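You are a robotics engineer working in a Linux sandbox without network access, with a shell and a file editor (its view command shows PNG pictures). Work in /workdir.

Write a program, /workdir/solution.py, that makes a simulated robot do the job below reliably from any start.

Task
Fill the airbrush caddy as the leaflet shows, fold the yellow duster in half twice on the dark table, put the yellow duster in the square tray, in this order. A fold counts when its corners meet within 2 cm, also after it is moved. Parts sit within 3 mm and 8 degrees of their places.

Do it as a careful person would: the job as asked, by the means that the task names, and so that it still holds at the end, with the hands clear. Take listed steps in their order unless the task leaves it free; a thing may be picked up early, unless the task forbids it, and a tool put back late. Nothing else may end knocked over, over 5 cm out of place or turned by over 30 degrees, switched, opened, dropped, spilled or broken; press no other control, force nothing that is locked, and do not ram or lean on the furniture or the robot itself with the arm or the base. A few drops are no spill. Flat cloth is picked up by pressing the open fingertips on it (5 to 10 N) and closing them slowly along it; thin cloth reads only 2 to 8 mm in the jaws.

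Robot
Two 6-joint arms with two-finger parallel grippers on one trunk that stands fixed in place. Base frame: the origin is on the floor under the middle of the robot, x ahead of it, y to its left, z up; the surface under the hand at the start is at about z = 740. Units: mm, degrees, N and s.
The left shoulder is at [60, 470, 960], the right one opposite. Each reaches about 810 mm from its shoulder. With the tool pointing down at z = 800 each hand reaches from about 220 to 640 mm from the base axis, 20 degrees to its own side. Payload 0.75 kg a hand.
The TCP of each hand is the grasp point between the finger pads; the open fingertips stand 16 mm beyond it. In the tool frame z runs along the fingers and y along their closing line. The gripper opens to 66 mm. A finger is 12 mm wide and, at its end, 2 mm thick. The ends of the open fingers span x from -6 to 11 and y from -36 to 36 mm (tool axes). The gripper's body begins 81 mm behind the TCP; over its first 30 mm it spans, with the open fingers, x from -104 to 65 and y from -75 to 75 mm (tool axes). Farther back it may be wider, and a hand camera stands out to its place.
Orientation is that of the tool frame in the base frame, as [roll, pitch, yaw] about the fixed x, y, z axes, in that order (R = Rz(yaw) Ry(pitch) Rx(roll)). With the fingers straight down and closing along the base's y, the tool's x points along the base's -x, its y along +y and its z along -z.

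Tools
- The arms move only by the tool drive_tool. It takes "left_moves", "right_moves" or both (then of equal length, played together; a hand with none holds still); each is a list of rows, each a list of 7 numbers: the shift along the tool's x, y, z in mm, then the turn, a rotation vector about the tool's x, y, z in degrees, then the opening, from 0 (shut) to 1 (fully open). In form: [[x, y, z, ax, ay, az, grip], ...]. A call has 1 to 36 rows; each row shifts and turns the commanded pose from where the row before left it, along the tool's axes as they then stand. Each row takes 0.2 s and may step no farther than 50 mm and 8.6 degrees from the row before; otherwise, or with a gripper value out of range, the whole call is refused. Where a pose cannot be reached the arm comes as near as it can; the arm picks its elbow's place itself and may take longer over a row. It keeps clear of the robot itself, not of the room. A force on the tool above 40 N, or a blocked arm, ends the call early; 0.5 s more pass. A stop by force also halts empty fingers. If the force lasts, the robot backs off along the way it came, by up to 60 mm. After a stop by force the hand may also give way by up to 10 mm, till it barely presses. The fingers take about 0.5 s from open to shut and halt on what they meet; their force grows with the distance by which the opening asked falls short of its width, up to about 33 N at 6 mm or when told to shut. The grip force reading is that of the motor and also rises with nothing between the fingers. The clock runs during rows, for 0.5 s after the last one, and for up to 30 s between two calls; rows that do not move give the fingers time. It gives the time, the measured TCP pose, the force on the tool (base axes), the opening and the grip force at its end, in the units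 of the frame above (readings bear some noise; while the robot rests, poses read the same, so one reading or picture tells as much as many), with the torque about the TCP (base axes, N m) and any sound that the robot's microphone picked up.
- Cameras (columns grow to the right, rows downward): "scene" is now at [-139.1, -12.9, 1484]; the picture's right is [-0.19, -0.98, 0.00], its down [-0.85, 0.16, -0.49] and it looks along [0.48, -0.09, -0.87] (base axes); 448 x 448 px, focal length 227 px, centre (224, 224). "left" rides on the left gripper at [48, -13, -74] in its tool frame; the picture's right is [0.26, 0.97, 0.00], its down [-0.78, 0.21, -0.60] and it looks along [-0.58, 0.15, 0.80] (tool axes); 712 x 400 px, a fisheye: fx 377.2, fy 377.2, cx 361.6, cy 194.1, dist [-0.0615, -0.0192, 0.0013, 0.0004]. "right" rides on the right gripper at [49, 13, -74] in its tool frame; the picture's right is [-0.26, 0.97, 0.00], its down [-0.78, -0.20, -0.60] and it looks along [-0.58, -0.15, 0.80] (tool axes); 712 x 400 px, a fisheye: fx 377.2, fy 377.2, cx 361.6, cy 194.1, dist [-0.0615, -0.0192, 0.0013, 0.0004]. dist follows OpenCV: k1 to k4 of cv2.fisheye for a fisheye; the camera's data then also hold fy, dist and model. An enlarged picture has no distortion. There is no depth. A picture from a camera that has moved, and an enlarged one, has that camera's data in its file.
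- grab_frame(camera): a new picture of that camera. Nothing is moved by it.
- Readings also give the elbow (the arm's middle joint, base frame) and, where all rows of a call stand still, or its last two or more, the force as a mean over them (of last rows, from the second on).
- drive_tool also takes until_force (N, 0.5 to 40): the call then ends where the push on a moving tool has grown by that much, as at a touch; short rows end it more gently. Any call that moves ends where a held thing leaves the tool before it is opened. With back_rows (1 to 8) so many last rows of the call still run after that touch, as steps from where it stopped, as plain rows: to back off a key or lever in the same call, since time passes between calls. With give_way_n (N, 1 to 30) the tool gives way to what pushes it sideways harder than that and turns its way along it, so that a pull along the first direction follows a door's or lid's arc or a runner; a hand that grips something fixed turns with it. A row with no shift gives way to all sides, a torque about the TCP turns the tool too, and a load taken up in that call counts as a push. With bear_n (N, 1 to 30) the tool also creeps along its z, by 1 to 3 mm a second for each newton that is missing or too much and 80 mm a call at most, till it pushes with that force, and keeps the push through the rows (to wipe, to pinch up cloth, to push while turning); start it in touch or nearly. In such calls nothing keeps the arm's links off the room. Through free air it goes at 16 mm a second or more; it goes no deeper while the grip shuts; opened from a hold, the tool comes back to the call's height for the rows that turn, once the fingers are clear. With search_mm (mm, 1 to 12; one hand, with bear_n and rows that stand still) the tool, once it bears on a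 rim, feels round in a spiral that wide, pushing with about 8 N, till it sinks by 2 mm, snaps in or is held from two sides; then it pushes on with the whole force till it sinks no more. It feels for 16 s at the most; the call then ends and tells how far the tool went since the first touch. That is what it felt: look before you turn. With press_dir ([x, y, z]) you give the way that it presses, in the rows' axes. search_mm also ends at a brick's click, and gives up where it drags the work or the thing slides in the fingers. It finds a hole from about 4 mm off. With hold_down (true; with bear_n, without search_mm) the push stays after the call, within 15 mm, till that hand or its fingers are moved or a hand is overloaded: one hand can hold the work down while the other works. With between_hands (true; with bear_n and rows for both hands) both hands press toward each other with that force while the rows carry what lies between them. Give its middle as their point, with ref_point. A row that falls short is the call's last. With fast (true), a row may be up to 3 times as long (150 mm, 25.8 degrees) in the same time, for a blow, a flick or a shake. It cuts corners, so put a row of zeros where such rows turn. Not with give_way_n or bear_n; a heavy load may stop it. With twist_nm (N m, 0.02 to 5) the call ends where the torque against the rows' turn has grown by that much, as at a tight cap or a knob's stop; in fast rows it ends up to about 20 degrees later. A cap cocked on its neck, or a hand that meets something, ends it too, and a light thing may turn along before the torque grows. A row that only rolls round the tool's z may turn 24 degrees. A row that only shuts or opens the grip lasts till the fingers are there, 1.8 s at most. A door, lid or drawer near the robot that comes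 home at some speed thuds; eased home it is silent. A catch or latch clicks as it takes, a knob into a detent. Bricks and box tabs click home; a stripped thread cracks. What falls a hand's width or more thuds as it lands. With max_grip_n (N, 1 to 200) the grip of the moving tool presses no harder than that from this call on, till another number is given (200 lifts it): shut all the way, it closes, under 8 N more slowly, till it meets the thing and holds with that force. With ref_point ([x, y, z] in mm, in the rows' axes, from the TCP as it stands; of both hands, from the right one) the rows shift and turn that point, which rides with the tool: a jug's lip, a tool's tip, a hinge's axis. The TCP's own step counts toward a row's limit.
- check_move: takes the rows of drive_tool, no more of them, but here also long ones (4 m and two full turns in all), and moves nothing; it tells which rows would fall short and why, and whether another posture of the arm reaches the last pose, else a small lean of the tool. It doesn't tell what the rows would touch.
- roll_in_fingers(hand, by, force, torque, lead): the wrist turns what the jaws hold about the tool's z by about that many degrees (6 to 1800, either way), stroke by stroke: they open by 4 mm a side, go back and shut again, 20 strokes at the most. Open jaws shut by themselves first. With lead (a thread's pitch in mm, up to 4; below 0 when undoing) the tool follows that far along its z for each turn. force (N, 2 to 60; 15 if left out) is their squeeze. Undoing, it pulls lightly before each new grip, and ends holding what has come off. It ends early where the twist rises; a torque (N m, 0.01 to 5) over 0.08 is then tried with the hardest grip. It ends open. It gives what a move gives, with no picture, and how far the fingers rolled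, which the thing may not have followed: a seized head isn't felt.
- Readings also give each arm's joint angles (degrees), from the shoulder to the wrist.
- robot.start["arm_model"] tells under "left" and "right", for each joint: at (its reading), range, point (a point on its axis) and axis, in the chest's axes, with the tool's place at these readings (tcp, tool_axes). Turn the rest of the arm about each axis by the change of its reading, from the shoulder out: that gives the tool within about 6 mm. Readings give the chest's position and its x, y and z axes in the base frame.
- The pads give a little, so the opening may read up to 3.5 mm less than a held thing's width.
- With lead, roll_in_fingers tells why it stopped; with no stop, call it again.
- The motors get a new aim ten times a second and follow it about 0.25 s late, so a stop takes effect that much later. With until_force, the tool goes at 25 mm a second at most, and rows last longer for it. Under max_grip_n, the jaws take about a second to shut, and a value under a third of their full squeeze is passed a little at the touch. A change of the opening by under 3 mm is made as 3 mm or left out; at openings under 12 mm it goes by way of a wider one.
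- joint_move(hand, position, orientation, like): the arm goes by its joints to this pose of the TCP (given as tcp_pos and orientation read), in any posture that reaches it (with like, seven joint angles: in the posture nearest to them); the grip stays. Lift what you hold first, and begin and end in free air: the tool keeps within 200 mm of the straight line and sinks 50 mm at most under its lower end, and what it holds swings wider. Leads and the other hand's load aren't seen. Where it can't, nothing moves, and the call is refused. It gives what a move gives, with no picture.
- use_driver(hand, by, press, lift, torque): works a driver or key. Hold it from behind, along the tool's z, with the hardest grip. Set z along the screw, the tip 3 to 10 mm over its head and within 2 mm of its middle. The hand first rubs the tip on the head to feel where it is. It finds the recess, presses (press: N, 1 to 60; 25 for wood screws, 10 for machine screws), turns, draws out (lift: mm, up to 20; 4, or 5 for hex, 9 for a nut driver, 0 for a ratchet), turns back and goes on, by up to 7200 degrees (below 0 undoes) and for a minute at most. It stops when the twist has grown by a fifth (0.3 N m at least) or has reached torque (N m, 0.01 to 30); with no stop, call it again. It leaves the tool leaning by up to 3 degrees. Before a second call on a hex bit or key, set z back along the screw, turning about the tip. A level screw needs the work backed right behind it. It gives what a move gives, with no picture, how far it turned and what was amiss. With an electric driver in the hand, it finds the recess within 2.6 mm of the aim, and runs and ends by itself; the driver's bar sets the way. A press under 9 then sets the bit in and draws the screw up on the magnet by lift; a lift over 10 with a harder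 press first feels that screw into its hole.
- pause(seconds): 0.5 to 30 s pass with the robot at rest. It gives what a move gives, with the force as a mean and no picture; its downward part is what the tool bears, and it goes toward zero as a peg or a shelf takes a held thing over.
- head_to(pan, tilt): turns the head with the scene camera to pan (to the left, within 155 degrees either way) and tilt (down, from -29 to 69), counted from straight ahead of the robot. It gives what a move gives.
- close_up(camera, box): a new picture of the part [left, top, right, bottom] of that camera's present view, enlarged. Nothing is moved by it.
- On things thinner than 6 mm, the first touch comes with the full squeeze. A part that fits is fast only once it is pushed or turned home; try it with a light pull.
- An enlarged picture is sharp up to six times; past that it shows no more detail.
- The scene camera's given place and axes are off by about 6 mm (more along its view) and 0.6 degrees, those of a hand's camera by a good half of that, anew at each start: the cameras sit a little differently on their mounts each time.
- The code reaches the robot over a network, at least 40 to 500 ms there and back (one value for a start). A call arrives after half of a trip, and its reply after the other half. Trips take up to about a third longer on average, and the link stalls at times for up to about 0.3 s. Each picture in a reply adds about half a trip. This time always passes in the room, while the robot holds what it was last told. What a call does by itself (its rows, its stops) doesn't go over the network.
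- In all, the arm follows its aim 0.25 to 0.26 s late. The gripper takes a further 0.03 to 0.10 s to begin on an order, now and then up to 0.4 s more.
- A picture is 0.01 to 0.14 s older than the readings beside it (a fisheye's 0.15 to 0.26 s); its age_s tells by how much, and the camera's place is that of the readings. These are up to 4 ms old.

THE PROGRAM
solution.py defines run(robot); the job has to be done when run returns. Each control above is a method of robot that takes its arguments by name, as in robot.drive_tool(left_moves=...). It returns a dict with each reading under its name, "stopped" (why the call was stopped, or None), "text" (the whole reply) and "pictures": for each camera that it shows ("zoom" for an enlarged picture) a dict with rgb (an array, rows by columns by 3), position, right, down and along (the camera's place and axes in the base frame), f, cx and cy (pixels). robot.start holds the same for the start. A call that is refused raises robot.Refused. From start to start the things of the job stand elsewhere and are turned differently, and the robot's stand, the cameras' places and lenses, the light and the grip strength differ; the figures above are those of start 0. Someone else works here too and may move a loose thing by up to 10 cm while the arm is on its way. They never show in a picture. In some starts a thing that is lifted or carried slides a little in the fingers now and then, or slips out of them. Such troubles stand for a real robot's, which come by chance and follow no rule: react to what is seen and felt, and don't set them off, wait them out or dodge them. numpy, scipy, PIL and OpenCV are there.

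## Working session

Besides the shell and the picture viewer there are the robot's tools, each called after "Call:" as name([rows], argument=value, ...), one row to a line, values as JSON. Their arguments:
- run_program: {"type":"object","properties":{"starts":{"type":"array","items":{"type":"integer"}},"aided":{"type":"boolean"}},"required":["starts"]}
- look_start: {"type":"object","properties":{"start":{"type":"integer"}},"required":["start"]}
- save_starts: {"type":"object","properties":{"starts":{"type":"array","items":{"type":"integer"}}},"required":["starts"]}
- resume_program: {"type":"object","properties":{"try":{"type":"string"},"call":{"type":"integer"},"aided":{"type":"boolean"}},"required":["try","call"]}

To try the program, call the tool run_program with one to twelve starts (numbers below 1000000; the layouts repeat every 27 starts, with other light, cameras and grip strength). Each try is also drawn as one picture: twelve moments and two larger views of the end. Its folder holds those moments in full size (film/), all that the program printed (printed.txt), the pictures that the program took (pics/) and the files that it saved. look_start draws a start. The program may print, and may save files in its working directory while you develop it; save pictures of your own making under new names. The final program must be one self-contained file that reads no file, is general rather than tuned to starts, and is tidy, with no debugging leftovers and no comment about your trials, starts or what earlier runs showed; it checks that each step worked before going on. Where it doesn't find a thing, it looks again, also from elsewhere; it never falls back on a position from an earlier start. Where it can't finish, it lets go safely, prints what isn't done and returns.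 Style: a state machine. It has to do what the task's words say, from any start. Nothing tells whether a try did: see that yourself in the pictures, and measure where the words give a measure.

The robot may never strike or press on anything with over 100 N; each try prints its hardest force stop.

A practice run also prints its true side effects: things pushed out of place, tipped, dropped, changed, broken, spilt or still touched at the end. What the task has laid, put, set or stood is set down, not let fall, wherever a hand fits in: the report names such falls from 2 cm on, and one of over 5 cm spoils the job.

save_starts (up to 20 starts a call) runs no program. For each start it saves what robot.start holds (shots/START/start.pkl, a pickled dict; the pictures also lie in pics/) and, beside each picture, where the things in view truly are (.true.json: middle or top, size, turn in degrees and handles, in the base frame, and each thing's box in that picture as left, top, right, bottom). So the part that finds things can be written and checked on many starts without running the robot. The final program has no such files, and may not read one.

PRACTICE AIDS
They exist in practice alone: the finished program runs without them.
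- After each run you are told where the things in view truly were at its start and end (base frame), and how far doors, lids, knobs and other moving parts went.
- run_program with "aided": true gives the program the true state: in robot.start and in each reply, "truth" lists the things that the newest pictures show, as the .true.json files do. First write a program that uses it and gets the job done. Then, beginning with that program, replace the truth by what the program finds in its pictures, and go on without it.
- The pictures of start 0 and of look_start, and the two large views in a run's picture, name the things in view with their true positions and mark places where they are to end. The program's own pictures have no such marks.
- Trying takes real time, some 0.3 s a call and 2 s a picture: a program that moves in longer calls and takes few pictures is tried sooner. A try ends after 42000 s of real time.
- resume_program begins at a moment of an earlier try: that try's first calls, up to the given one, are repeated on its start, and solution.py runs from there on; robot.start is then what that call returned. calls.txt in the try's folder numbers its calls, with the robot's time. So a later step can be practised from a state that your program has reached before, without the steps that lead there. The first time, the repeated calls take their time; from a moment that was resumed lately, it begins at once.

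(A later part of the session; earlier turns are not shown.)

```bash
cd /workdir; ls; ls runs | tail -15; wc src/*.py; grep -n "allowance" src/*.py
```

```text
dev
pics
runs
shots
solution.py
src
start0
042_start6745
042_start6773
042_start6802
043_start1705
043_start1710
043_start1739
043_start1744
043_start1773
043_start1774
043_start1802
043_start1806
043_start1810
043_start1835
043_start1843
043_start1858
   117    392   2825 src/10_geometry.py
   300   1742  13462 src/20_shapes.py
   346   2297  17873 src/30_vision.py
   393   2628  21484 src/35_scene.py
   387   2308  19535 src/40_arm.py
   322   2331  18205 src/50_plan.py
   300   1907  16147 src/60_parts.py
   381   2751  21835 src/70_cloth.py
   248   1135  11240 src/80_job.py
  2794  17491 142606 total
src/70_cloth.py:243:    def lay_on(self, corners, radius, lead, drop, allowance):
src/70_cloth.py:246:        keep `lead` ahead of a slope of 45 degrees, and are off by `allowance` for the way that the corners fall.
src/70_cloth.py:250:        self.go(self.over(corners + allowance, radius - tab, radius - tab + 2),
src/70_cloth.py:251:                self.over(corners + allowance, 90 - lead, thickness + 85), play=12, pace=0.3)
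src/70_cloth.py:256:            goals = self.over(corners + allowance, height - lead, thickness + height)
src/70_cloth.py:260:        goals = self.over(corners + allowance, 4.5, thickness + drop)
src/70_cloth.py:322:    pinch.lay_on(trailing_corners(head, edge, -Y, width, 1), length / 2, lead=16, drop=20, allowance=np.array([(3, 13, 0), (3, 4, 0)]))
src/70_cloth.py:350:    laid = pinch.lay_on(corner[None], length / 2, lead=21, drop=16, allowance=np.array([5, -1, 0]))
```

```bash
cd /workdir; cat src/70_cloth.py
```

```text
# ------------------------------------------------------ handling the duster

TIP = np.array([3.5, 0, Fingers.TIP])       # the middle of the fingertips

# How an edge is held. The fingers are set down `opening` apart and press with `force`, the one behind higher by
# `rise` (open, nearly shut); they shut with `push` against the drag. The edge falls `tab` ahead of them as they open.
Hold = namedtuple('Hold', 'layers opening rise force push tab')
SINGLE, DOUBLE, FOURFOLD = Hold(1, 35, (1.2, 0), 3, 0, 26), Hold(2, 46, (1.6, 1), 4, 2, 30), Hold(4, 44, (1.6, 1), 4, 2, 35)
def probe(*a): pass  # dev
record, seen, _job, _stage = probe, probe, [0], ['']  # dev


def tips_at(rotation, point):
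    """Tool poses that have the fingertips at a point, for a rotation or a stack of them."""
    T = np.tile(np.eye(4), rotation.shape[:-2] + (1, 1))
    T[..., :3, :3], T[..., :3, 3] = rotation, point - rotation @ TIP
    return T


def tips(arm):
    return carry(arm.T, TIP)


def at_height(points, height):
    """Points moved to a height over the table."""
    return points * (1, 1, 0) + Z * (TABLE_Z + height)


class Pinch:
    """One or two hands that hold an edge of the duster, `inset` from its corners. Their fingers close along `ahead`,
    the way that the edge faces. `sides` tells for each hand whether it is to the left (1) or to the right (-1) of
    that, and `cameras` whether its camera is on its outer (1) or inner side (-1). Points are rows, one for each hand."""
    LEANS = np.arange(-48, 49, 4.0)
    GAP, STEEPEST = 5, 14

    def __init__(self, world, hold, sides, cameras, leans, ahead, inset=0):
        self.world, self.hold, self.arms, self.sides = world, hold, list(sides), np.array(list(sides.values()))
        self.cameras, self.leans, self.ahead, self.inset = cameras, np.array(leans, float), ahead, inset
        self.attitudes, self.span = None, 0
        self.onward = Z * 5         # how much farther the hands have to be able to go from a stance

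    @property
    def tilt(self):
        return np.arctan2(self.hold.rise[0], self.hold.opening) / RAD

    @property
    def across(self):
        return np.cross(Z, self.ahead)

    @property
    def outward(self):
        return np.outer(self.sides, self.across)

    @property
    def poses(self):
        return np.array([arm.T for arm in self.arms])

    @property
    def points(self):
        return np.array([tips(arm) for arm in self.arms])

    def stance(self, points, tilt, play):
        """Tool poses with the fingertips at the points: in reach, clear of each other and near to the last ones.
        They may lean sideways, and differ by about `play` from the wished tilt, which puts the wrist ahead."""
        attitudes = np.array(list(itertools.product(self.LEANS, self.LEANS if play else [tilt])))
        rotations = turn(Z * bearing(self.ahead)) @ hinge(Y, attitudes[:, 1]) @ hinge(X, attitudes[:, 0])
        ranked = []
        for index, (arm, point) in enumerate(zip(self.arms, points)):
            poses = tips_at(rotations @ pointing(-90 * self.sides[index] * self.cameras[index]), point)
            cost = (((attitudes - (self.leans[index], tilt)) / (6 * len(self.arms), play or 1)) ** 2).sum(1)
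            cost += posture_cost(arm, poses) + posture_cost(arm, shifted(poses, self.onward))
            if self.attitudes is not None:
                cost += (((attitudes - self.attitudes[index]) / 20) ** 2).sum(1)
            order, cloud = np.argsort(cost)[:min(150, np.isfinite(cost).sum())], hand_cloud(arm, max(arm.opening, 10))
            if len(order):
                gap = self.world.clearance(shifted(poses[order], Z * 6), cloud, off_walls=8)
                cost[order] += np.maximum(8 - gap, 0) ** 2 / 8
                order = order[gap > 2.5]
            ranked.append([(cost[k], attitudes[k], poses[k], carry(poses[k], cloud)) for k in order])
        for choice in sorted(itertools.product(*ranked), key=lambda choice: sum(option[0] for option in choice))[:3000]:
            _, attitudes, poses, clouds = zip(*choice)
            if len(clouds) == 1 or cKDTree(clouds[0]).query(clouds[1], distance_upper_bound=22)[0].min() > 22:
                self.attitudes = np.array(attitudes)
                return np.array(poses)
        raise Trouble('the hands do not reach the duster')

    def through(self, stances, pace=0.4, opening=None, free=True):
        """Take the hands through stances, without a halt between them."""
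        tip = pose(position=TIP)
        ways = np.array([self.poses, *stances]).swapaxes(0, 1) @ tip
        twists = np.array([list(map(twist_between, way, way[1:])) for way in ways])
        marks = np.r_[0, np.cumsum(np.maximum(norm(twists[..., :3]) / 45, norm(twists[..., 3:]) / 8).max(0) + 0.01)]
        shares = np.interp(eased(int(2 + 1.5 * marks[-1] / pace)) * marks[-1], marks, np.arange(len(marks)))
        legs = np.minimum(shares.astype(int), len(stances) - 1)
        routes = [[twisted(way[leg], twist[leg] * (share - leg)) for leg, share in zip(legs, shares)] for way, twist in zip(ways, twists)]
        drive({arm: arm.route(route @ inverse(tip)) for arm, route in zip(self.arms, routes)}, opening, free)
        note('through', self.attitudes.ravel(), *[np.r_[tips(arm) - way[-1, :3, 3], arm.opening] for arm, way in zip(self.arms, ways)])  # dev

    def way_to(self, start, end, turned=0, play=20):
        """Stances from one set of points to another, whose line and the fingers turn by an angle on the way."""
        count = int(max(norm(end - start).max() / 45, abs(turned) / 12)) + 1
        stances, spokes = [], start - start.mean(0)
        rest = end - start.mean(0) - spokes @ turn(Z * turned).T
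        for share in np.arange(1, count + 1) / count:
            self.ahead = turn(Z * turned / count) @ self.ahead
            stances.append(self.stance(start.mean(0) + spokes @ turn(Z * turned * share).T + rest * share, 0, play))
        return stances

    def go(self, *waypoints, turned=0, play=20, pace=0.4):
        """Carry the edge through sets of points; on the last leg the fingers turn by an angle."""
        stops = [self.points, *waypoints]
        self.through([stance for start, end in zip(stops, waypoints)
                      for stance in self.way_to(start, end, turned * (end is waypoints[-1]), play)], pace)
        self.check_hold()

    def settle(self, points, within=2):
        settle(dict(zip(self.arms, points)), TIP, within, 2, 1)

    def check_hold(self):
        if min(arm.opening for arm in self.arms) < 0.4:
            raise Trouble('the duster is not in the fingers')

    def standing(self, T, point, opening):
        """A tool pose, shifted so that the fingertip ahead stands with its inner edge at a point."""
        side = np.sign(T[:3, 1] @ self.ahead)
        T = tips_at(T[:3, :3], point - T[:3, 1] * side * opening / 2)
        sole = carry(T, [(x, side * (opening / 2 + y), Fingers.TIP) for x in (-2, 9) for y in (0, 2)])
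        return shifted(T, Z * (point[2] - sole[:, 2].min()))

    def footing(self, edges):
        """Tool poses with the open fingers astride points of the edge, the one ahead just outside of it."""
        opening = self.hold.opening
        middles = at_height(edges + self.ahead * (self.GAP - opening / 2), 2 + self.hold.rise[0] / 2)
        return np.array([self.standing(T, at_height(edge + self.ahead * self.GAP, 0), opening)
                         for T, edge in zip(self.stance(middles, self.tilt, 0), edges)])

    def edge_in(self, view, edge, within):
        """Where a view shows the edge, on the line along `ahead` through a point that is near to it."""
        offsets = cloth_rim(view, edge, within + 10) - edge
        beyond = (offsets @ self.ahead)[abs(offsets @ self.across) < 9].max(initial=-99)
        if abs(beyond) > within:
            raise Trouble("the duster's edge is not where it was seen")
        return edge + self.ahead * beyond

    def edge_seen(self, arm, edge, outward):
        """Where exactly to take the edge, as the hand camera sees it and, if that is in its view, the corner."""
        edge = at_height(edge, self.hold.layers)
        view, corner = arm.look(frame_at(edge + outward * self.inset / 2, 35 + self.inset / 2)), edge + outward * self.inset
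        before = edge  # dev
        if self.inset and view.visible(corner + np.outer((0, 4, 8), self.ahead + outward), []).all():
            corner = cloth_corner(view, corner, self.ahead + outward, 22)
            edge = edge + outward * ((corner - edge) @ outward - self.inset)
        edge = self.edge_in(view, edge, 30)
        mark(view, 'edge', [before, edge, edge + outward * self.inset]); note('edge', arm.name, edge - before)  # dev
        return edge

    def take(self, corners):
        """Pinch the edge and lift it a little. Gives the points at which it was taken."""
        edges, self.onward = corners - self.outward * self.inset, Z * 35
        footing = self.footing(edges)
        for arm, T in zip(self.arms, shifted(footing, -footing[:, :3, 2] * 40)):
            travel(self.world, arm, T, arm.WIDEST)
        edges = np.array([self.edge_seen(*each) for each in zip(self.arms, edges, self.outward)])
        over = shifted(self.footing(edges), Z * (8 + self.hold.layers))
        self.through([shifted(over, Z)], 0.3, self.hold.opening)
        for arm, T in zip(self.arms, over):
            arm.settle(T, TIP, tries=0)
        self.settle((over @ np.r_[TIP, 1])[:, :3], 1.2)
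        self.leans, self.span = self.attitudes[:, 0], norm(edges[0] - edges[-1])
        record(_job[0], f'{_stage[0]} before', dict(edges=edges, set=dict(lean=self.leans[0])))  # dev
        self.scoop(at_height(edges + self.ahead * self.GAP, 0))
        self.through([shifted(self.poses, Z * 20)], 0.15, 0, False)
        self.onward = Z * 5
        self.check_hold()
        return edges

    def press(self, poses, force):
        """Set the fingertips down at poses and press them on."""
        drive({arm: np.vstack([arm.route(straight(arm.T, T, count=3)), arm.pushing([T], -Z * force)])
               for arm, T in zip(self.arms, poses)}, free=False, max_grip_n=200)
        note('press', *[np.r_[tips(arm) - carry(T, TIP), arm.read('wrist_force')] for arm, T in zip(self.arms, poses)])  # dev

    def shutting(self, arm, start, widths):
        """The poses of a hand whose finger ahead goes the whole way while the jaws shut. It tilts so that both
        fingertips stay down, as far as the arm's joints allow."""
        rises = np.interp(widths, (12, self.hold.opening), self.hold.rise[::-1])
        tilts = np.clip(np.arctan2(rises, np.maximum(widths, 1)) / RAD, self.tilt, self.STEEPEST) - self.tilt
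        for most in np.linspace(tilts[-1], 0, 6):
            poses = np.array([self.standing(pose(turn(self.across * min(tilt, most))) @ arm.T,
                                            start - self.ahead * (self.hold.opening - max(width, 3)), width)
                              for width, tilt in zip(widths, tilts)])
            if (arm.margin(arm.calibration.joints(poses)) > (0, 0.5, 1, 0, 7, 0)).all():
                break
        note('tilts', self.tilt, most, arm.calibration.joints(poses)[[0, -1]].round().ravel())  # dev
        return poses

    def scoop(self, starts):
        """Press the fingertips down and close them slowly, so that the one ahead raises the edge."""
        hold, row = self.hold, 0
        widths = np.r_[np.linspace(hold.opening, 0, int(hold.opening / 3.3) + 1), 0, 0]
        ways = np.array([self.shutting(arm, start, widths) for arm, start in zip(self.arms, starts)])
        for _ in range(3):
            self.press(ways[:, row], hold.force)
            routes = {arm: arm.pushing(way[row + 1:], -Z * hold.force - self.ahead * hold.push) for arm, way in zip(self.arms, ways)}
            if not drive(routes, widths[row + 1:], free=False, expect_stop=True):
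                break
            row = min(np.argmax(widths < min(arm.opening for arm in self.arms) + 1), len(widths) - 2)
        note('closed', *[np.r_[tips(arm) - carry(way[-1], TIP), arm.read('wrist_force'), arm.opening, arm.read('grasp_force')] for arm, way in zip(self.arms, ways)])  # dev

    def left_behind(self, head, edge):
        """Whether some of the cloth still lies where the edge has been taken from."""
        view = head.glance(frame_at(edge - self.ahead * 30, 90))
        offsets = cloth_rim(view, edge, 120) - edge
        inward = -(offsets @ self.ahead)[abs(offsets @ self.outward[0] - 25) < 22].max(initial=-120)
        mark(view, 'under', [edge, edge - self.ahead * inward]); note('under', inward); record(_job[0], '2 taken', dict(under=inward))  # dev
        return inward < 55

    def corners_near(self, corners):
        """The corners that lie ahead, as far as the hand cameras show them. One on the outer side of its hand
        sees only the edge next to the corner."""
        corners = corners.copy()
        for index, (arm, outward, camera) in enumerate(zip(self.arms, self.outward, self.cameras)):
            spot = corners[index] - outward * 70 * (camera > 0)
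            view = arm.look(frame_at(spot, 35))
            before = corners[index].copy()  # dev
            with suppress(Trouble):
                corners[index] += (self.edge_in(view, spot, 22) if camera > 0 else cloth_corner(view, spot, self.ahead + outward, 25)) - spot
            mark(view, 'corner', [spot, spot + corners[index] - before]); note('corner', arm.name, corners[index], corners[index] - before)  # dev
        return corners

    def over(self, corners, short, height):
        """Where the fingertips are when the held corners are a little short of others, with the edge just taut."""
        points = at_height(corners - self.outward * self.inset - self.ahead * (self.hold.tab + short), height)
        return points.mean(0) + unit(points - points.mean(0)) * (self.span + 4) / 2

    def face(self, corners):
        """Turn `ahead` square to the line of two corners."""
        if len(corners) > 1:
            self.ahead = unit(np.cross(self.sides @ corners, Z))

    def lay_on(self, corners, radius, lead, drop, allowance):
        """Bring the held corners over the ones that lie ahead and let them go from the height `drop`.
        The layers do not slide on each other, so where the corners end is decided on the way down: the hands
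        keep `lead` ahead of a slope of 45 degrees, and are off by `allowance` for the way that the corners fall.
        Gives the points at which the fingers opened."""
        thickness, tab = 4 * self.hold.layers, self.hold.tab
        self.face(corners)
        self.go(self.over(corners + allowance, radius - tab, radius - tab + 2),
                self.over(corners + allowance, 90 - lead, thickness + 85), play=12, pace=0.3)
        corners = self.corners_near(corners)
        self.face(corners)
        self.onward = self.ahead * 24 + Z * 10
        for height in (66, 40):
            goals = self.over(corners + allowance, height - lead, thickness + height)
            self.go(goals, play=8, pace=0.12)
            if height > 50:
                self.settle(goals)
        goals = self.over(corners + allowance, 4.5, thickness + drop)
        self.go(goals + Z * 3 - self.ahead * 2, play=8, pace=0.15)
        self.settle(goals)
        probe('laid', self.arms, dict(corners=corners, goals=goals, attitudes=self.attitudes))  # dev
        self.let_go()
        return goals

    def let_go(self):
        """Open the finger ahead, so that the edge falls that way."""
        widths = np.linspace(0, 44, 4)[1:]
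        along = Z * abs(self.poses[:, 2:3, 1]) + self.ahead * 0.6
        ways = [np.array([shifted(T, way * (width - 4) / 2) for width in widths]) for T, way in zip(self.poses, along)]
        drive({arm: arm.route(way) for arm, way in zip(self.arms, ways)}, widths, False)
        self.onward = Z * 5
        self.through([shifted(self.poses, Z * 18)], 0.2)

    def smooth(self, points):
        """Stroke out the ridge that the fingers have left in the edge: set them down astride of it and open them."""
        widths, points = np.linspace(43, Arm.WIDEST, 8), at_height(points, 3)
        record(_job[0], '2 left')  # dev
        self.through(self.way_to(self.points, at_height(points, 45), 90, play=6), opening=widths[0])
        poses = np.array([self.standing(T, point + self.ahead * widths[0] / 2, widths[0])
                          for T, point in zip(self.stance(points, 0, 0), points)])
        self.through([shifted(poses, Z * 9)], 0.2)
        self.press(poses, 2)
        drive({arm: arm.pushing([T] * len(widths), -Z * 2) for arm, T in zip(self.arms, poses)}, widths, False)
        self.through([shifted(self.poses, Z * 22)], 0.2)

    def leave(self):
        up = self.points + Z * 30
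        aside = up + Z * 30 + [Y * 70 * arm.side for arm in self.arms]
        self.through(self.way_to(self.points, up, play=8) + self.way_to(up, aside, play=8))


def trailing_corners(head, edge, ahead, width, height):
    """The right and the left corner of an edge that has been laid down, as far as the scene camera shows them."""
    view = head.glance(frame_at(at_height(edge, 0), width / 2 + 50))
    outwards = np.outer((-1, 1), np.cross(Z, ahead))
    corners = at_height(edge + outwards * width / 2, height)
    for index, outward in enumerate(outwards):
        before = corners[index].copy()  # dev
        with suppress(Trouble):
            corners[index] = cloth_corner(view, corners[index], ahead + outward, 55)
        mark(view, 'corner', [before, corners[index]]); note('corner', 'head', corners[index], corners[index] - before)  # dev
    return corners


def fold_once(world, head, left, right):
    """Take the duster up by its near edge, turn it, lay half of it down and the other half on that."""
    duster, hang = world.duster, 238
    length, width = norm(duster.span), duster.width
    pinch = Pinch(world, SINGLE, {left: -1, right: 1}, (1, -1), (20, 4), unit(duster.span), 44)
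    pinch.take(duster.corners[[3, 0]])

    edge = np.array([max(world.table_edge + 12 + width / 2, 422),
                     np.clip(-160, world.tray.middle[1] + 141, world.board_edge - 8 - length / 2), 0])
    spokes, turned = np.outer((-1, 1), X) * pinch.span / 2, wrap(-90 - bearing(pinch.ahead))
    high = at_height(edge - Y * 15, length)
    pinch.go(at_height(pinch.points, 110), high - X * 40 + Y * 60 + spokes @ turn(-Z * turned).T, high + spokes, turned=turned)
    way = [(5, hang), (45, hang - 22), (57, hang - 32), (length / 2 + 8, hang - length / 2 + 6)]
    pinch.go(*[at_height(edge + Y * behind + spokes, height) for behind, height in way], pace=0.3)
    record(_job[0], '1 half down')  # dev
    pinch.lay_on(trailing_corners(head, edge, -Y, width, 1), length / 2, lead=16, drop=20, allowance=np.array([(3, 13, 0), (3, 4, 0)]))
    pinch.leave()


def fold_again(world, head, right):
    """Take the halved duster up by the middle of its near end, draw it out flat over the table's edge, and lay the
    held half on the other. Where the lower layer stays down, the upper one is only put back."""
    duster, hang, towing = world.duster, 243, 100
    length = norm(duster.span)
    pinch = Pinch(world, DOUBLE, {right: 1}, (-1,), (-4,), unit(duster.span), 56)
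    taken = pinch.take(duster.corners[:1])
    pinch.go(at_height(taken - pinch.ahead * 76, 60), play=8, pace=0.25)
    if pinch.left_behind(head, taken[0]):
        pinch.go(at_height(taken - pinch.ahead * DOUBLE.tab, 18), play=8, pace=0.25)
        pinch.let_go()
        pinch.smooth(taken - pinch.ahead * 18)
        pinch.leave()
        return

    y = max(taken[0, 1], world.tray.middle[1] + 215)
    before, edge = np.array([[world.table_edge - 42, y, 0]]), np.array([[max(world.table_edge + 35, 335), y, 0]])
    pinch.go(at_height(pinch.points, 130), at_height(before, length + 15), turned=wrap(180 - bearing(pinch.ahead)), pace=0.35)
    pinch.go(at_height(before, towing), at_height(edge + X * (hang + 48 - towing), towing), pace=0.3)
    record(_job[0], '2 towed')  # dev
    pinch.go(at_height(edge + X * (length / 2 + 8), hang - length / 2 + 6), pace=0.3)
    record(_job[0], '2 half down')  # dev
    crease, corner = trailing_corners(head, edge[0] + X * 15, -X, duster.width, 3)
    pinch.ahead = towards(180 + np.clip(bearing(corner - crease) + 90, -14, 5))
    laid = pinch.lay_on(corner[None], length / 2, lead=21, drop=16, allowance=np.array([5, -1, 0]))
    pinch.smooth(laid + pinch.ahead * 15)
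    pinch.leave()


def take_by_fold(pinch, edge):
    """Take the folded duster. Where it is bunched in the jaws its layers would shift, so it is taken anew."""
    for _ in range(3):
        edge = pinch.take(edge)
        if pinch.arms[0].opening < 5.3:
            return
        pinch.through([shifted(pinch.poses, -Z * 11)], 0.15, 0, False)
        pinch.let_go()
    pinch.take(edge)


def stow(world, right):
    """Take the folded duster by its last fold, swing it round and draw it into the tray."""
    tray, duster = world.tray, world.duster
    pinch = Pinch(world, FOURFOLD, {right: -1}, (1,), (0,), -unit(duster.span))
    take_by_fold(pinch, duster.edge_near(duster.corners.mean(0), pinch.ahead)[None])
    turned = (bearing(tray.T[:3, 0]) - bearing(pinch.ahead) + 45) % 90 - 135
    radius, ahead = norm(duster.span) / 2 - FOURFOLD.tab + 4, pinch.ahead
    for third in (1, 2, 3):
        spoke = turn(Z * turned * third / 3) @ ahead * (radius + 12 + 10 * third)
        pinch.go(at_height(duster.middle + spoke, 24 + 6 * third)[None], turned=turned / 3, pace=0.25)
    goal = at_height(tray.middle + pinch.ahead * radius, Tray.FLOOR + 16)[None]
    pinch.go(at_height(goal - pinch.ahead * 40, 42), pace=0.3)
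    pinch.go(goal, play=12, pace=0.25)
    record(_job[0], '3 laid')  # dev
    pinch.let_go()
    pinch.leave()
```

```bash
cd /workdir; cat src/80_job.py; cat src/60_parts.py
```

```text
# ----------------------------------------------------------------- the job

class Job:
    """The state machine. Each state is a method that gives the next state."""
    PARTS = ['airbrush', *KIT]
    WORK_AREA = [np.array([500, y, BOARD_Z]) for y in (130, -250, 480)]

    def __init__(self, robot):
        self.link = Link(robot)
        self.head, self.arms = Head(self.link), [Arm(self.link, name) for name in ('left', 'right')]
        self.world = self.planner = self.view = None
        self.placed, self.stowed, self.failures, self.undone = [], False, Counter(), []

    def run(self, state):
        while state is not None:
            save_job(self, state.__name__)  # dev
            try:
                state = state()
            except Trouble as trouble:
                note('TROUBLE', state.__name__, trouble)  # dev
                state = self.after(trouble, state)
        self.undone += [f'the {name} is not in the caddy' for name in self.PARTS if name not in self.placed]
        self.undone += ['the duster is not in the tray, folded twice'] * (not self.stowed)
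        if self.undone:
            print('Not done:', '; '.join(dict.fromkeys(self.undone)))

    @property
    def waiting(self):
        """The parts that still have to go in, in the leaflet's order."""
        return [name for name in self.PARTS if name not in self.placed and self.failures[name] < 7]

    def after(self, trouble, state):
        """Count a failure and choose the state that recovers from it."""
        if state == self.fill and self.waiting:
            self.failures[self.waiting[0]] += 1
            return self.free_hands
        self.failures[state.__name__] += 1
        if self.failures[state.__name__] < 5:
            return self.free_hands if self.waiting else self.free_duster
        self.undone.append(str(trouble))
        return None if state == self.finish else self.finish

    def alone(self, arm):
        """Get one arm ready to work, with the other out of its way."""
        for other in self.arms:
            if other is not arm:
                park(self.world, other)
        if not arm.calibrated:
            calibrate(self.world, arm)
            if arm.side < 0 and self.world.duster is not None:
                calibrate_over_duster(self.world, arm)
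        return arm

    def look_over(self, target):
        """A view of the scene camera with both hands out of it."""
        for arm in self.arms:
            park(self.world, arm)
        view = self.head.survey(target)
        balance(view, self.head.tones)
        return view

    def locate_caddy(self):
        for target in self.WORK_AREA:
            view = self.look_over(target)
            try:
                if self.world is not None and self.head.confirms(view, self.world):
                    return view
                caddy = self.head.level(view, find_caddy(view))
            except Trouble:
                continue
            if self.world is None:
                self.world = World(caddy)
                self.planner = Planner(self.world, self.arms)
            self.world.set_caddy(caddy)
            for name in self.placed:
                self.world.parts[name] = self.world.parts[name].at(self.world.place(name))
            reference = board_tones(view, self.world)
            self.head.tones = view.balance = self.head.tones if reference is None else reference
            return view
        raise Trouble('the caddy is not found')

    def survey(self):
        """Find the caddy, the duster and every part that is not yet in its place."""
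        view = self.locate_caddy()
        world = self.world
        try:
            world.duster = Cloth(view)
        except Trouble:
            world.duster = None
        loose = [name for name in self.PARTS if name not in self.placed]
        world.parts = {name: world.parts[name] for name in self.placed}
        for name in loose:
            part = Thing(name, shape_of(name), world.place(name))
            if self.failures[name] and merit_of(view, part, world.others() + [world.caddy]) > 0.85:
                world.parts[name] = part
        world.parts.update(Finder(view, world).find([name for name in loose if name not in world.parts]))
        return self.seek if self.missing() else self.fill

    def missing(self):
        """The parts that are not found, or only faintly after a faint match has proved wrong."""
        parts, misled = self.world.parts, [name for name, _ in self.world.disproved]
        return [name for name in self.waiting if name not in parts or (name in misled and parts[name].merit < 0.85)]

    def seek(self):
        """Look for missing parts to both sides, then from above with a hand camera."""
        world, missing = self.world, self.missing()
        spots = carry(world.caddy.T, [(x, y, 0) for y in (0, -190, 190, -380) for x in (-190, -20)])
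        for index, target in enumerate(self.WORK_AREA[1:] + list(spots)):
            if index < 2:
                view = self.look_over(target)
            else:
                arm = self.alone(self.arms[int(target[1] < -100)])
                hover(world, arm, target, 300)
                view = arm.look(frame_at(target, 130))
            for name, part in Finder(view, world).find(missing).items():
                if name not in world.parts or part.merit > world.parts[name].merit:
                    world.parts[name] = part
            missing = [name for name in missing if name not in world.parts or world.parts[name].merit < 0.8]
            if not missing:
                break
        return self.fill

    def fill(self):
        """Take the next part one move nearer to its place."""
        if not self.waiting:
            return self.review
        name, world = self.waiting[0], self.world
        if name not in world.parts:
            raise Trouble(f'the {name} is not found')
        if not world.parts[name].plain or self.failures[name] >= 2:
            examine(world, self.alone(self.arms[int(world.parts[name].middle[1] < -120)]), name)
        move = self.planner.next_move(world.parts[name], self.failures[name])
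        note('PLAN', name, move.arm.name, move.final, move.cost, move.width, move.pick[:3, 2], move.goal[:3, 3], move.arm.calibration.joints(move.pick), move.arm.calibration.joints(move.place))  # dev
        self.alone(move.arm)
        Handler(world, move).run()
        self.failures[name] += 0.5
        return self.recheck

    def tick_off(self, name):
        self.world.parts[name] = Thing(name, shape_of(name), self.world.place(name))
        self.placed.append(name)

    def recheck(self):
        """Tick the next part off if it was last seen in its place, or near it and a closer look shows it there."""
        for name in self.waiting[:1]:
            part = self.world.parts.get(name)
            note('RESULT', name, part and np.array(self.world.error(part)), part and part.plain)  # dev
            if part is not None and self.world.error(part)[0] < 6:
                if (part.plain and self.world.fits(part)) or is_seated(self.world, self.alone(self.arms[0]), name):
                    self.tick_off(name)
        return self.fill

    def free_hands(self):
        """Put down what a hand still holds and draw it back."""
        for arm in self.arms:
            if arm.held is not None and arm.opening > 5:
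                name = arm.held.name
                arm.move(clear_above(self.world, arm, arm.T, load_cloud(arm), least=5), pace=0.3, free=False)
                Handler(self.world, self.planner.rid(arm, self.failures[name] < 2.5 and not self.failures['free_hands'])).put()
            arm.held = None
            if not arm.parked and self.world is not None:
                withdraw(self.world, arm)
        self.failures['free_hands'] = 0
        if self.world is not None:
            self.recheck()
        return self.survey

    def review(self):
        """See that every part is still in its place, and give those that were left out a second round."""
        view, world = self.locate_caddy(), self.world
        self.failures['review'] += 1
        if self.failures['review'] > 2:
            return self.see_duster
        for name in list(self.placed):
            merit = merit_of(view, world.parts[name], world.others(name) + [world.caddy])
            note('review', name, merit, np.array(world.parts[name].why))  # dev
            if merit < 0.72 and not is_seated(world, self.alone(self.arms[0]), name):
                self.placed.remove(name)
        for name in set(self.PARTS) - set(self.placed):
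            self.failures[name] = min(self.failures[name], 3)
        return self.survey if self.waiting else self.see_duster

    def locate_duster(self):
        """Find the duster, and the tray unless the duster covers it."""
        world = self.world
        for shift in ((-130, -414, 0), (-130, -250, 0), (-100, -600, 0)):
            view = self.look_over(at_height(world.caddy.T[:3, 3] + shift, 0))
            with suppress(Trouble):
                world.duster = Cloth(view)
                if world.tray is None or norm(world.duster.middle - world.tray.middle) > 90:
                    world.tray = find_tray(view)
                seen(self, view)  # dev
                if world.duster.whole:
                    return world.duster
        raise Trouble('the duster and the tray are not seen')

    def see_duster(self):
        """Tell by the duster's outline how far the work on it has got."""
        duster = self.locate_duster()
        in_tray = norm(duster.middle - self.world.tray.middle) < 45
        self.stowed = in_tray and duster.folds == 2
        self.failures[duster.folds] += 1
        note('notch', duster.notch(0), duster.notch(1))  # dev
        if in_tray or duster.folds is None or self.failures[duster.folds] > 5:
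            return self.finish
        if duster.folds == 2 and duster.notch(0) > 20:
            self.undone.append('the corners of the duster do not meet')
        return (self.fold_once, self.fold_again, self.stow)[duster.folds]

    def fold_once(self):
        for arm in self.arms[::-1]:
            if not arm.knows_duster:
                calibrate_over_duster(self.world, self.alone(arm))
        fold_once(self.world, self.head, *self.arms)
        return self.see_duster

    def fold_again(self):
        fold_again(self.world, self.head, self.arms[1])
        return self.see_duster

    def stow(self):
        stow(self.world, self.arms[1])
        return self.see_duster

    def free_duster(self):
        """Lower the duster where a hand still holds it, let go and draw back."""
        for arm in self.arms:
            if not arm.parked:
                if 0.4 < arm.opening < 15 and tips(arm)[2] > TABLE_Z + 30:
                    arm.move(shifted(arm.T, Z * (TABLE_Z + 26 - tips(arm)[2])), pace=0.3, free=False)
        for arm in self.arms:
            if not arm.parked:
                arm.set_opening(44)
                withdraw(self.world, arm)
        return self.see_duster

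    def finish(self):
        for arm in self.arms:
            if arm.held is None:
                park(self.world, arm)
        return None


def run(robot):
    job = Job(robot)
    job.run(job.survey)


# ------------------------------------------------------- handling the parts

def frame_round(thing, margin):
    """Points round a thing, to frame a picture."""
    points = carry(thing.T, thing.shape.surface(12)[0])
    return np.concatenate([points + step * margin for step in (X, -X, Y, -Y)])


def frame_at(point, half):
    return point + half * np.array([X + Y, X - Y, Y - X, -X - Y])


def park(world, arm):
    """Take a hand out to its side, where it hides nothing."""
    if not arm.parked:
        goal = pose(pointing(0), (330, 540 * arm.side, 1050))
        if world is None:
            arm.jump(arm.chain.joints(goal))
        else:
            travel(world, arm, goal, arm.WIDEST)
        arm.parked = True


def withdraw(world, arm):
    """Lift an empty hand straight up from wherever it was left."""
    if arm.T[2, 3] < BOARD_Z + 110:
        way = straight(arm.T, raised(arm.T, BOARD_Z + 110), 0.3)
        way = way[np.cumprod(arm.margin(arm.calibration.joints(way)).min(1) > -1.4) > 0]
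        if len(way) and arm.follow(arm.route(way), free=False, expect_stop=True):
            arm.jump(arm.route(way)[-1])


def hover(world, arm, target, distance, turned=0, lean=0):
    """Bring the hand camera over a target, at a distance that is safe for what is known of the arm."""
    heading = bearing(target - arm.chain.shoulder) + turned
    unsure = arm.uncertainty(viewpoint(world, arm, target, distance, heading, lean, 20))
    goal = viewpoint(world, arm, target, distance, heading, lean, min(10 + 3 * unsure, 80))
    travel(world, arm, goal, arm.WIDEST, min(12 + 2 * unsure, 35))


def calibrate(world, arm):
    """Learn how the hand truly lies from views of the caddy and of the fingertips."""
    target = carry(world.caddy.T, (10, 0, Caddy.TOP))
    frame = carry(world.caddy.T, list(itertools.product((-150, 110), (-150, 150), (15,))))
    views, fingertips = 0, False
    for turned, lean in ((0, 10), (50, 10), (-155, -25), (-40, 20), (20, 0), (0, 25)):
        hover(world, arm, target, 250, turned, lean)
        fingertips = fingertips or arm.find_fingertips()
        view = arm.look(frame)
        if arm.observe(view, world.caddy, world.others()) is not None:
            views, reference = views + 1, board_tones(view, world)
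            arm.tones = arm.tones if reference is None else reference
        note('calibrate', arm.name, views, fingertips, arm.tones, arm.calibration.state[:6])  # dev
        if views >= 3 and fingertips:
            break
    if not views:
        raise Trouble(f'the {arm.name} hand does not see the caddy')
    arm.calibrated = True


def calibrate_over_duster(world, arm):
    """Extend what is known of the arm to its postures over the duster."""
    for turned, lean in ((0, 0), (-50 * arm.side, 15)):
        hover(world, arm, world.duster.middle, 260, turned, lean)
        arm.observe(arm.look(world.duster.corners), world.duster.landmark(), world.others())
    arm.knows_duster = True


def weighed(world, view, guess, shift, tilt):
    """A guess at a part's pose, fitted to a close view, with its merit."""
    others, guess = world.others(guess.name), lowered(world, guess, view.eye)
    found = search(guess, view, spread([shift, shift, 1.5], tilt), others)
    seen = lowered(world, guess.at(found.T), view.eye)
    seen.doubt = spread([2.5, 2.5, 1.5], 2.5)
    seen.merit = merit_of(view, guess.at(found.T), others) - oddness(world, seen) - 0.3 * leans_on_nothing(world, seen)
    if seen.shape is not AIRBRUSH and seen.T[2, 2] < 0.5:
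        seen.merit += 0.4 * right_way_up(view, guess.at(found.T), others)
    return seen


def readings_of(world, view, part, earlier):
    """The poses that a close view allows for a part, the best first."""
    if part.shape is AIRBRUSH:
        finder = Finder(view, world)
        finder.find([part.name])
        fresh = [thing for _, thing in sorted(finder.found, key=lambda match: -match[0])[:5]]
    else:
        fresh = [part.at(pose(rotation, part.middle - rotation @ part.shape.middle)) for rotation, _ in attitudes(part.shape)[::2]]
    seen = sorted((weighed(world, view, guess, 4, 8) for guess in fresh + earlier), key=lambda thing: -thing.merit)
    over = [thing.at(thing.T @ pose(turn(X * 180))) if part.shape is AIRBRUSH else end_for_end(thing) for thing in seen[:2]]
    seen += [weighed(world, view, thing, 1.5, 3) for thing in over if part.shape is AIRBRUSH or thing.T[2, 2] > -0.5]
    return sorted((thing for thing in seen if norm(thing.middle - part.middle) < 40), key=lambda thing: -thing.merit)


def examine(world, arm, name):
    """Find out from close by, and from up to three sides, how a part lies."""
    part, views, best = world.parts[name], [], [world.parts[name]]
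    for turned, lean in ((0, 0), (-80 * arm.side, 20), (60 * arm.side, 20)):
        hover(world, arm, part.middle, 130 + part.shape.reach, turned, lean)
        views.append(readings_of(world, arm.look(frame_at(part.middle, part.shape.reach + 22)), part, best[:3]))
        merits = {thing: np.mean([max([0.4] + [other.merit for other in seen if apart(thing, other) < 14]) for seen in views])
                  + thing.merit / 100 for thing in sum(views, [])}
        best = []
        for thing in sorted(merits, key=merits.get, reverse=True):
            best += [thing] * all(apart(thing, other) > 20 for other in best)
        merit, rival = ([merits[thing] for thing in best] + [0, 0])[:2]
        note('  examined', name, merit, rival, *[np.r_[thing.middle, thing.T[:3, 2]] for thing in best[:2]])  # dev
        if merit > 0.85 and (merit - rival) * len(views) > 0.2:
            break
    if merit < 0.66:
        world.disproved.append((name, part.middle))
        raise Trouble(f'the {name} is not where it was seen')
    world.parts[name] = best[0]


def is_seated(world, arm, name):
    """Whether the hand camera, from one of a few sides, sees a part in its place."""
    part, others = Thing(name, shape_of(name), world.place(name)), world.others(name)
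    for turned, lean in ((0, 25), (-60 * arm.side, 20), (50 * arm.side, 0)):
        hover(world, arm, part.middle, 150 + part.shape.reach, turned, lean)
        view = arm.look(frame_at(part.middle, part.shape.reach + 40))
        arm.observe(view, world.caddy, others + [part])
        seen = arm.observe(view, part, others + [world.caddy])
        note('  seated', name, seen and merit_of(view, seen, others + [world.caddy]), seen and np.array(world.error(seen)))  # dev
        if seen is not None and world.fits(seen) and merit_of(view, seen, others + [world.caddy]) > 0.7:
            return True
    return False


def matching_tool(tool, held, goal):
    """The tool pose nearest to `tool` that puts a held part at a goal pose."""
    if held.shape is AIRBRUSH:
        return goal @ inverse(held.T)
    rotation = swing(tool[:3, :3] @ held.T[:3, 2], goal[:3, 2]) @ tool[:3, :3]
    return pose(rotation, goal[:3, 3] - rotation @ held.T[:3, 3])


class Handler:
    """Carries out one move of a part."""
    SQUEEZE = 30
    DEPTH = Caddy.TOP - Caddy.FLOOR
    # Where beside the hole's middle to aim, try by try: away from the hand camera, and across its view.
    SCATTER = [(0, 0), (0, 0), (1.2, 0), (-1.2, 0), (0, 1.1), (0, -1.1), (2.4, 0), (-2.4, 0)]

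    def __init__(self, world, move):
        self.world, self.move, self.arm, self.name = world, move, move.arm, move.part.name
        self.opening = move.width + PLAY

    def run(self):
        self.take()
        self.put()

    def put(self):
        self.bring()
        if self.move.final and self.name in KIT:
            self.seat()
        else:
            self.set_down()
        self.release()

    def sight(self, margin):
        """Look at the part where it is expected, and note where it is."""
        arm, world, expected = self.arm, self.world, self.world.parts[self.name]
        view, others = arm.look(frame_round(expected, margin)), world.others(self.name) + [world.caddy]
        seen = arm.observe(view, expected, others)
        note('  merit', seen and merit_of(view, seen, others), seen and np.array(seen.why), view.balance)  # dev
        if seen is None or view.edge_match(seen, others) < 0.25:
            raise Trouble(f'the {self.name} is not where it was expected')
        world.parts[self.name] = seen
        return seen

    def rest_of(self, seen):
        """A part as it was seen, but no more than a little off what it rests on."""
        drop = lowered(self.world, seen, self.arm.calibration.camera(self.arm.q)[:3, 3]).middle - seen.middle
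        self.world.parts[self.name] = seen.at(shifted(seen.T, unit(drop) * np.clip(norm(drop) - 2, 0, 4) * (drop[2] > 0)))
        return self.world.parts[self.name]

    def take(self):
        arm, world, part = self.arm, self.world, self.move.part
        held = part.at(inverse(self.move.pick) @ part.T)
        unsure = arm.uncertainty(self.move.pick)
        tool, wide = self.move.pick, min(self.opening + 24, arm.WIDEST)
        roomy = self.opening + next((more for more in (8, 4) if world.clearance(tool[None], hand_cloud(arm, self.opening + more), self.name)[0] > 5), 0)
        travel(world, arm, clear_above(world, arm, tool, hand_cloud(arm, wide), least=38 + 3 * unsure), wide)
        tool = matching_tool(tool, held, self.sight(10 + 2 * unsure).T)
        arm.move(shifted(tool, Z * 24), roomy)
        arm.settle(shifted(tool, Z * 24), within=1.5)
        part = self.sight(8)
        if world.error(part)[0] > 8:
            part = self.rest_of(part)
        tool = matching_tool(tool, held, part.T)
        arm.move(shifted(tool, Z), pace=0.3)
        arm.settle(tool, PAD, within=0.9)
        note('at grasp', unsure, arm.miss(tool, PAD))  # dev
        if norm(arm.miss(tool, PAD)) > 4:
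            raise Trouble(f'the fingers do not get round the {self.name}')
        held = part.at(inverse(arm.T) @ part.T)
        arm.follow([arm.q] * 6, 0, False, max_grip_n=self.SQUEEZE)
        note('closed', arm.opening, self.move.width, arm.read('grasp_force'))  # dev
        if abs(arm.opening + 1.5 - self.move.width) > 4:
            arm.set_opening(self.opening)
            raise Trouble(f'the fingers did not close on the {self.name}')
        arm.held = held.at(shifted(held.T, -Y * held.middle[1])) if held.shape is not AIRBRUSH else held
        del world.parts[self.name]

    def inspect(self, doubt, sure=0.55):
        """Measure, in one picture, the caddy and how the part sits in the fingers.
        Where less than `sure` of its edges are found, see whether it has turned between the pads."""
        arm, world = self.arm, self.world
        arm.check_hold(self.move.width)
        load = arm.held.at(arm.T @ arm.held.T)
        frame = frame_round(load, 6)
        if self.move.final:
            frame = np.vstack([frame, self.move.goal[:3, 3] + [(x, y, 12) for x in (-42, 42) for y in (-55, 55)]])
        view = arm.look(frame)
        if self.move.final and arm.observe(view, world.caddy, world.others() + [load], least=0.4) is None:
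            raise Trouble('the caddy is not where it was')
        load = arm.held.at(arm.T @ arm.held.T)
        pad = lever(load.T[:3, 3] - carry(arm.T, PAD))
        doubt = pad @ spread(np.multiply((1, 0.4, 1), doubt), np.multiply((0.6, 2.5, 0.6), doubt), arm.T[:3, :3]) @ pad.T
        others, pads = world.others() + [world.caddy], arm.T @ pose(position=PAD)
        found = search(load, view, doubt, others, 0.7)
        if found.found < sure:
            turned = [search(load.at(pads @ pose(turn(Y * by)) @ inverse(pads) @ load.T), view, doubt + spread(1, 3), others)
                      for by in (0, -12, 12, -24, 24, -38, 38)]
            found = max([found] + [each for each in turned if each.found > found.found + 0.08], key=lambda each: each.found)
        note('in hand', twist_between(arm.held.T, inverse(arm.T) @ found.T), round(found.found, 2), arm.opening)  # dev
        if found.found < 0.35 and self.move.final:
            raise Trouble(f'the {self.name} is not seen in the fingers')
        if found.found >= 0.35:
            arm.held = load.at(inverse(arm.T) @ found.T)
        if self.move.final and norm(twist_between(self.move.place, self.tool_at(0))[3:]) > 14:
            raise Trouble(f'the {self.name} has turned in the fingers')

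    def tool_at(self, height):
        """The tool pose that holds the part this high over its goal."""
        return shifted(matching_tool(self.move.place, self.arm.held, self.move.goal), Z * height)

    def height(self):
        return (self.arm.T @ self.arm.held.T)[2, 3] - self.move.goal[2, 3]

    def astray(self):
        return norm(((self.arm.T @ self.arm.held.T)[:3, 3] - self.move.goal[:3, 3])[:2])

    def bring(self):
        arm, world = self.arm, self.world
        travel(world, arm, clear_above(world, arm, self.tool_at(0), load_cloud(arm)))
        self.inspect(2)

    def seat(self):
        """Line the part up over its hole and lower it to the bottom; where it meets the rim, look and try again."""
        arm, depth = self.arm, self.DEPTH
        way = self.move.goal[:3, 3] - arm.chain.shoulder
        arc = way * (1, 1, 0) * -4.5 * way[2] / norm(way[:2]) ** 2      # how far the shoulder's lift will draw the part in
        for attempt, (farther, aside) in enumerate(self.SCATTER):
            arm.move(shifted(self.tool_at(depth + 5), arc), pace=0.4)
            self.inspect(*((1.2, 0.68) if attempt else (0.7, 0.55)))
            foot, view = arm.held.T[:3, 3], unit(-arm.T[:3, 0] * (1, 1, 0))
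            rim = self.move.goal[:3, 3] + Z * depth + view * farther + np.cross(Z, view) * aside
            if angle(arm.T[:3, :3] @ arm.held.T[:3, 2], Z) > 1.8 or norm((rim - carry(arm.T, foot))[:2]) > 6:
                arm.move(shifted(self.tool_at(depth + 5), arc), pace=0.3)
            arm.line_up(foot, rim, 4.5)
            step, short = arm.shoulder_step(foot, rim)
            note('over hole', attempt, short, step[0], self.height() - depth, angle(arm.T[:3, :3] @ arm.held.T[:3, 2], Z))  # dev
            if self.height() > depth - 2:
                lift = np.eye(6)[1] * (step[1] - 6 / arm.levers(arm.q, foot)[2, 1])
                arm.follow(arm.q + np.outer(np.linspace(0, 1, 7)[1:], lift), free=False, relax=True)
            note('entered', self.height(), arm.miss(self.tool_at(0), foot), arm.read('wrist_force'))  # dev
            # A part that rests on the rim gives way too, by tipping in the fingers; but then it also strays aside.
            slack = min(attempt, 4) / 2
            for beyond, highest in ((2, np.inf), (9, 5 + 2 * slack)):
                if 1.5 < self.height() < highest and (beyond == 2 or self.astray() < 3.5 + slack):
                    arm.move(self.tool_at(-beyond), pace=0.15, free=False)
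                    note('bottom', self.height(), arm.miss(self.tool_at(0), foot), arm.read('wrist_force'))  # dev
            if self.height() < 2.6 + slack and self.astray() < 4.4 + slack / 2:
                return
        raise Trouble(f'the {self.name} does not go into its place')

    def set_down(self):
        """Lower the part until it stands."""
        arm = self.arm
        arm.move(self.tool_at(7), pace=0.4)
        self.inspect(0.7)
        arm.move(self.tool_at(3), pace=0.3)
        arm.settle(self.tool_at(2.5), arm.held.T[:3, 3], 0.6 if self.move.final else 1.5)
        arm.move(self.tool_at(-0.5), pace=0.1, free=False)
        note('set down', self.height(), arm.miss(self.tool_at(0), PAD))  # dev

    def release(self):
        """Open the fingers, draw back and see how the part has come to rest."""
        arm, world = self.arm, self.world
        arm.check_hold(self.move.width)
        expected = Thing(self.name, arm.held.shape, world.place(self.name) if self.move.final else self.move.goal)
        arm.follow([arm.q] * 3, np.linspace(self.move.width, self.opening, 3), False)
        arm.held, world.parts[self.name], expected.plain = None, expected, False
        arm.move(clear_above(world, arm, arm.T, hand_cloud(arm, self.opening), least=30), pace=0.25)
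        if self.move.final or (self.name in KIT and expected.T[2, 2] > 0.9):
            self.sight(14)
```

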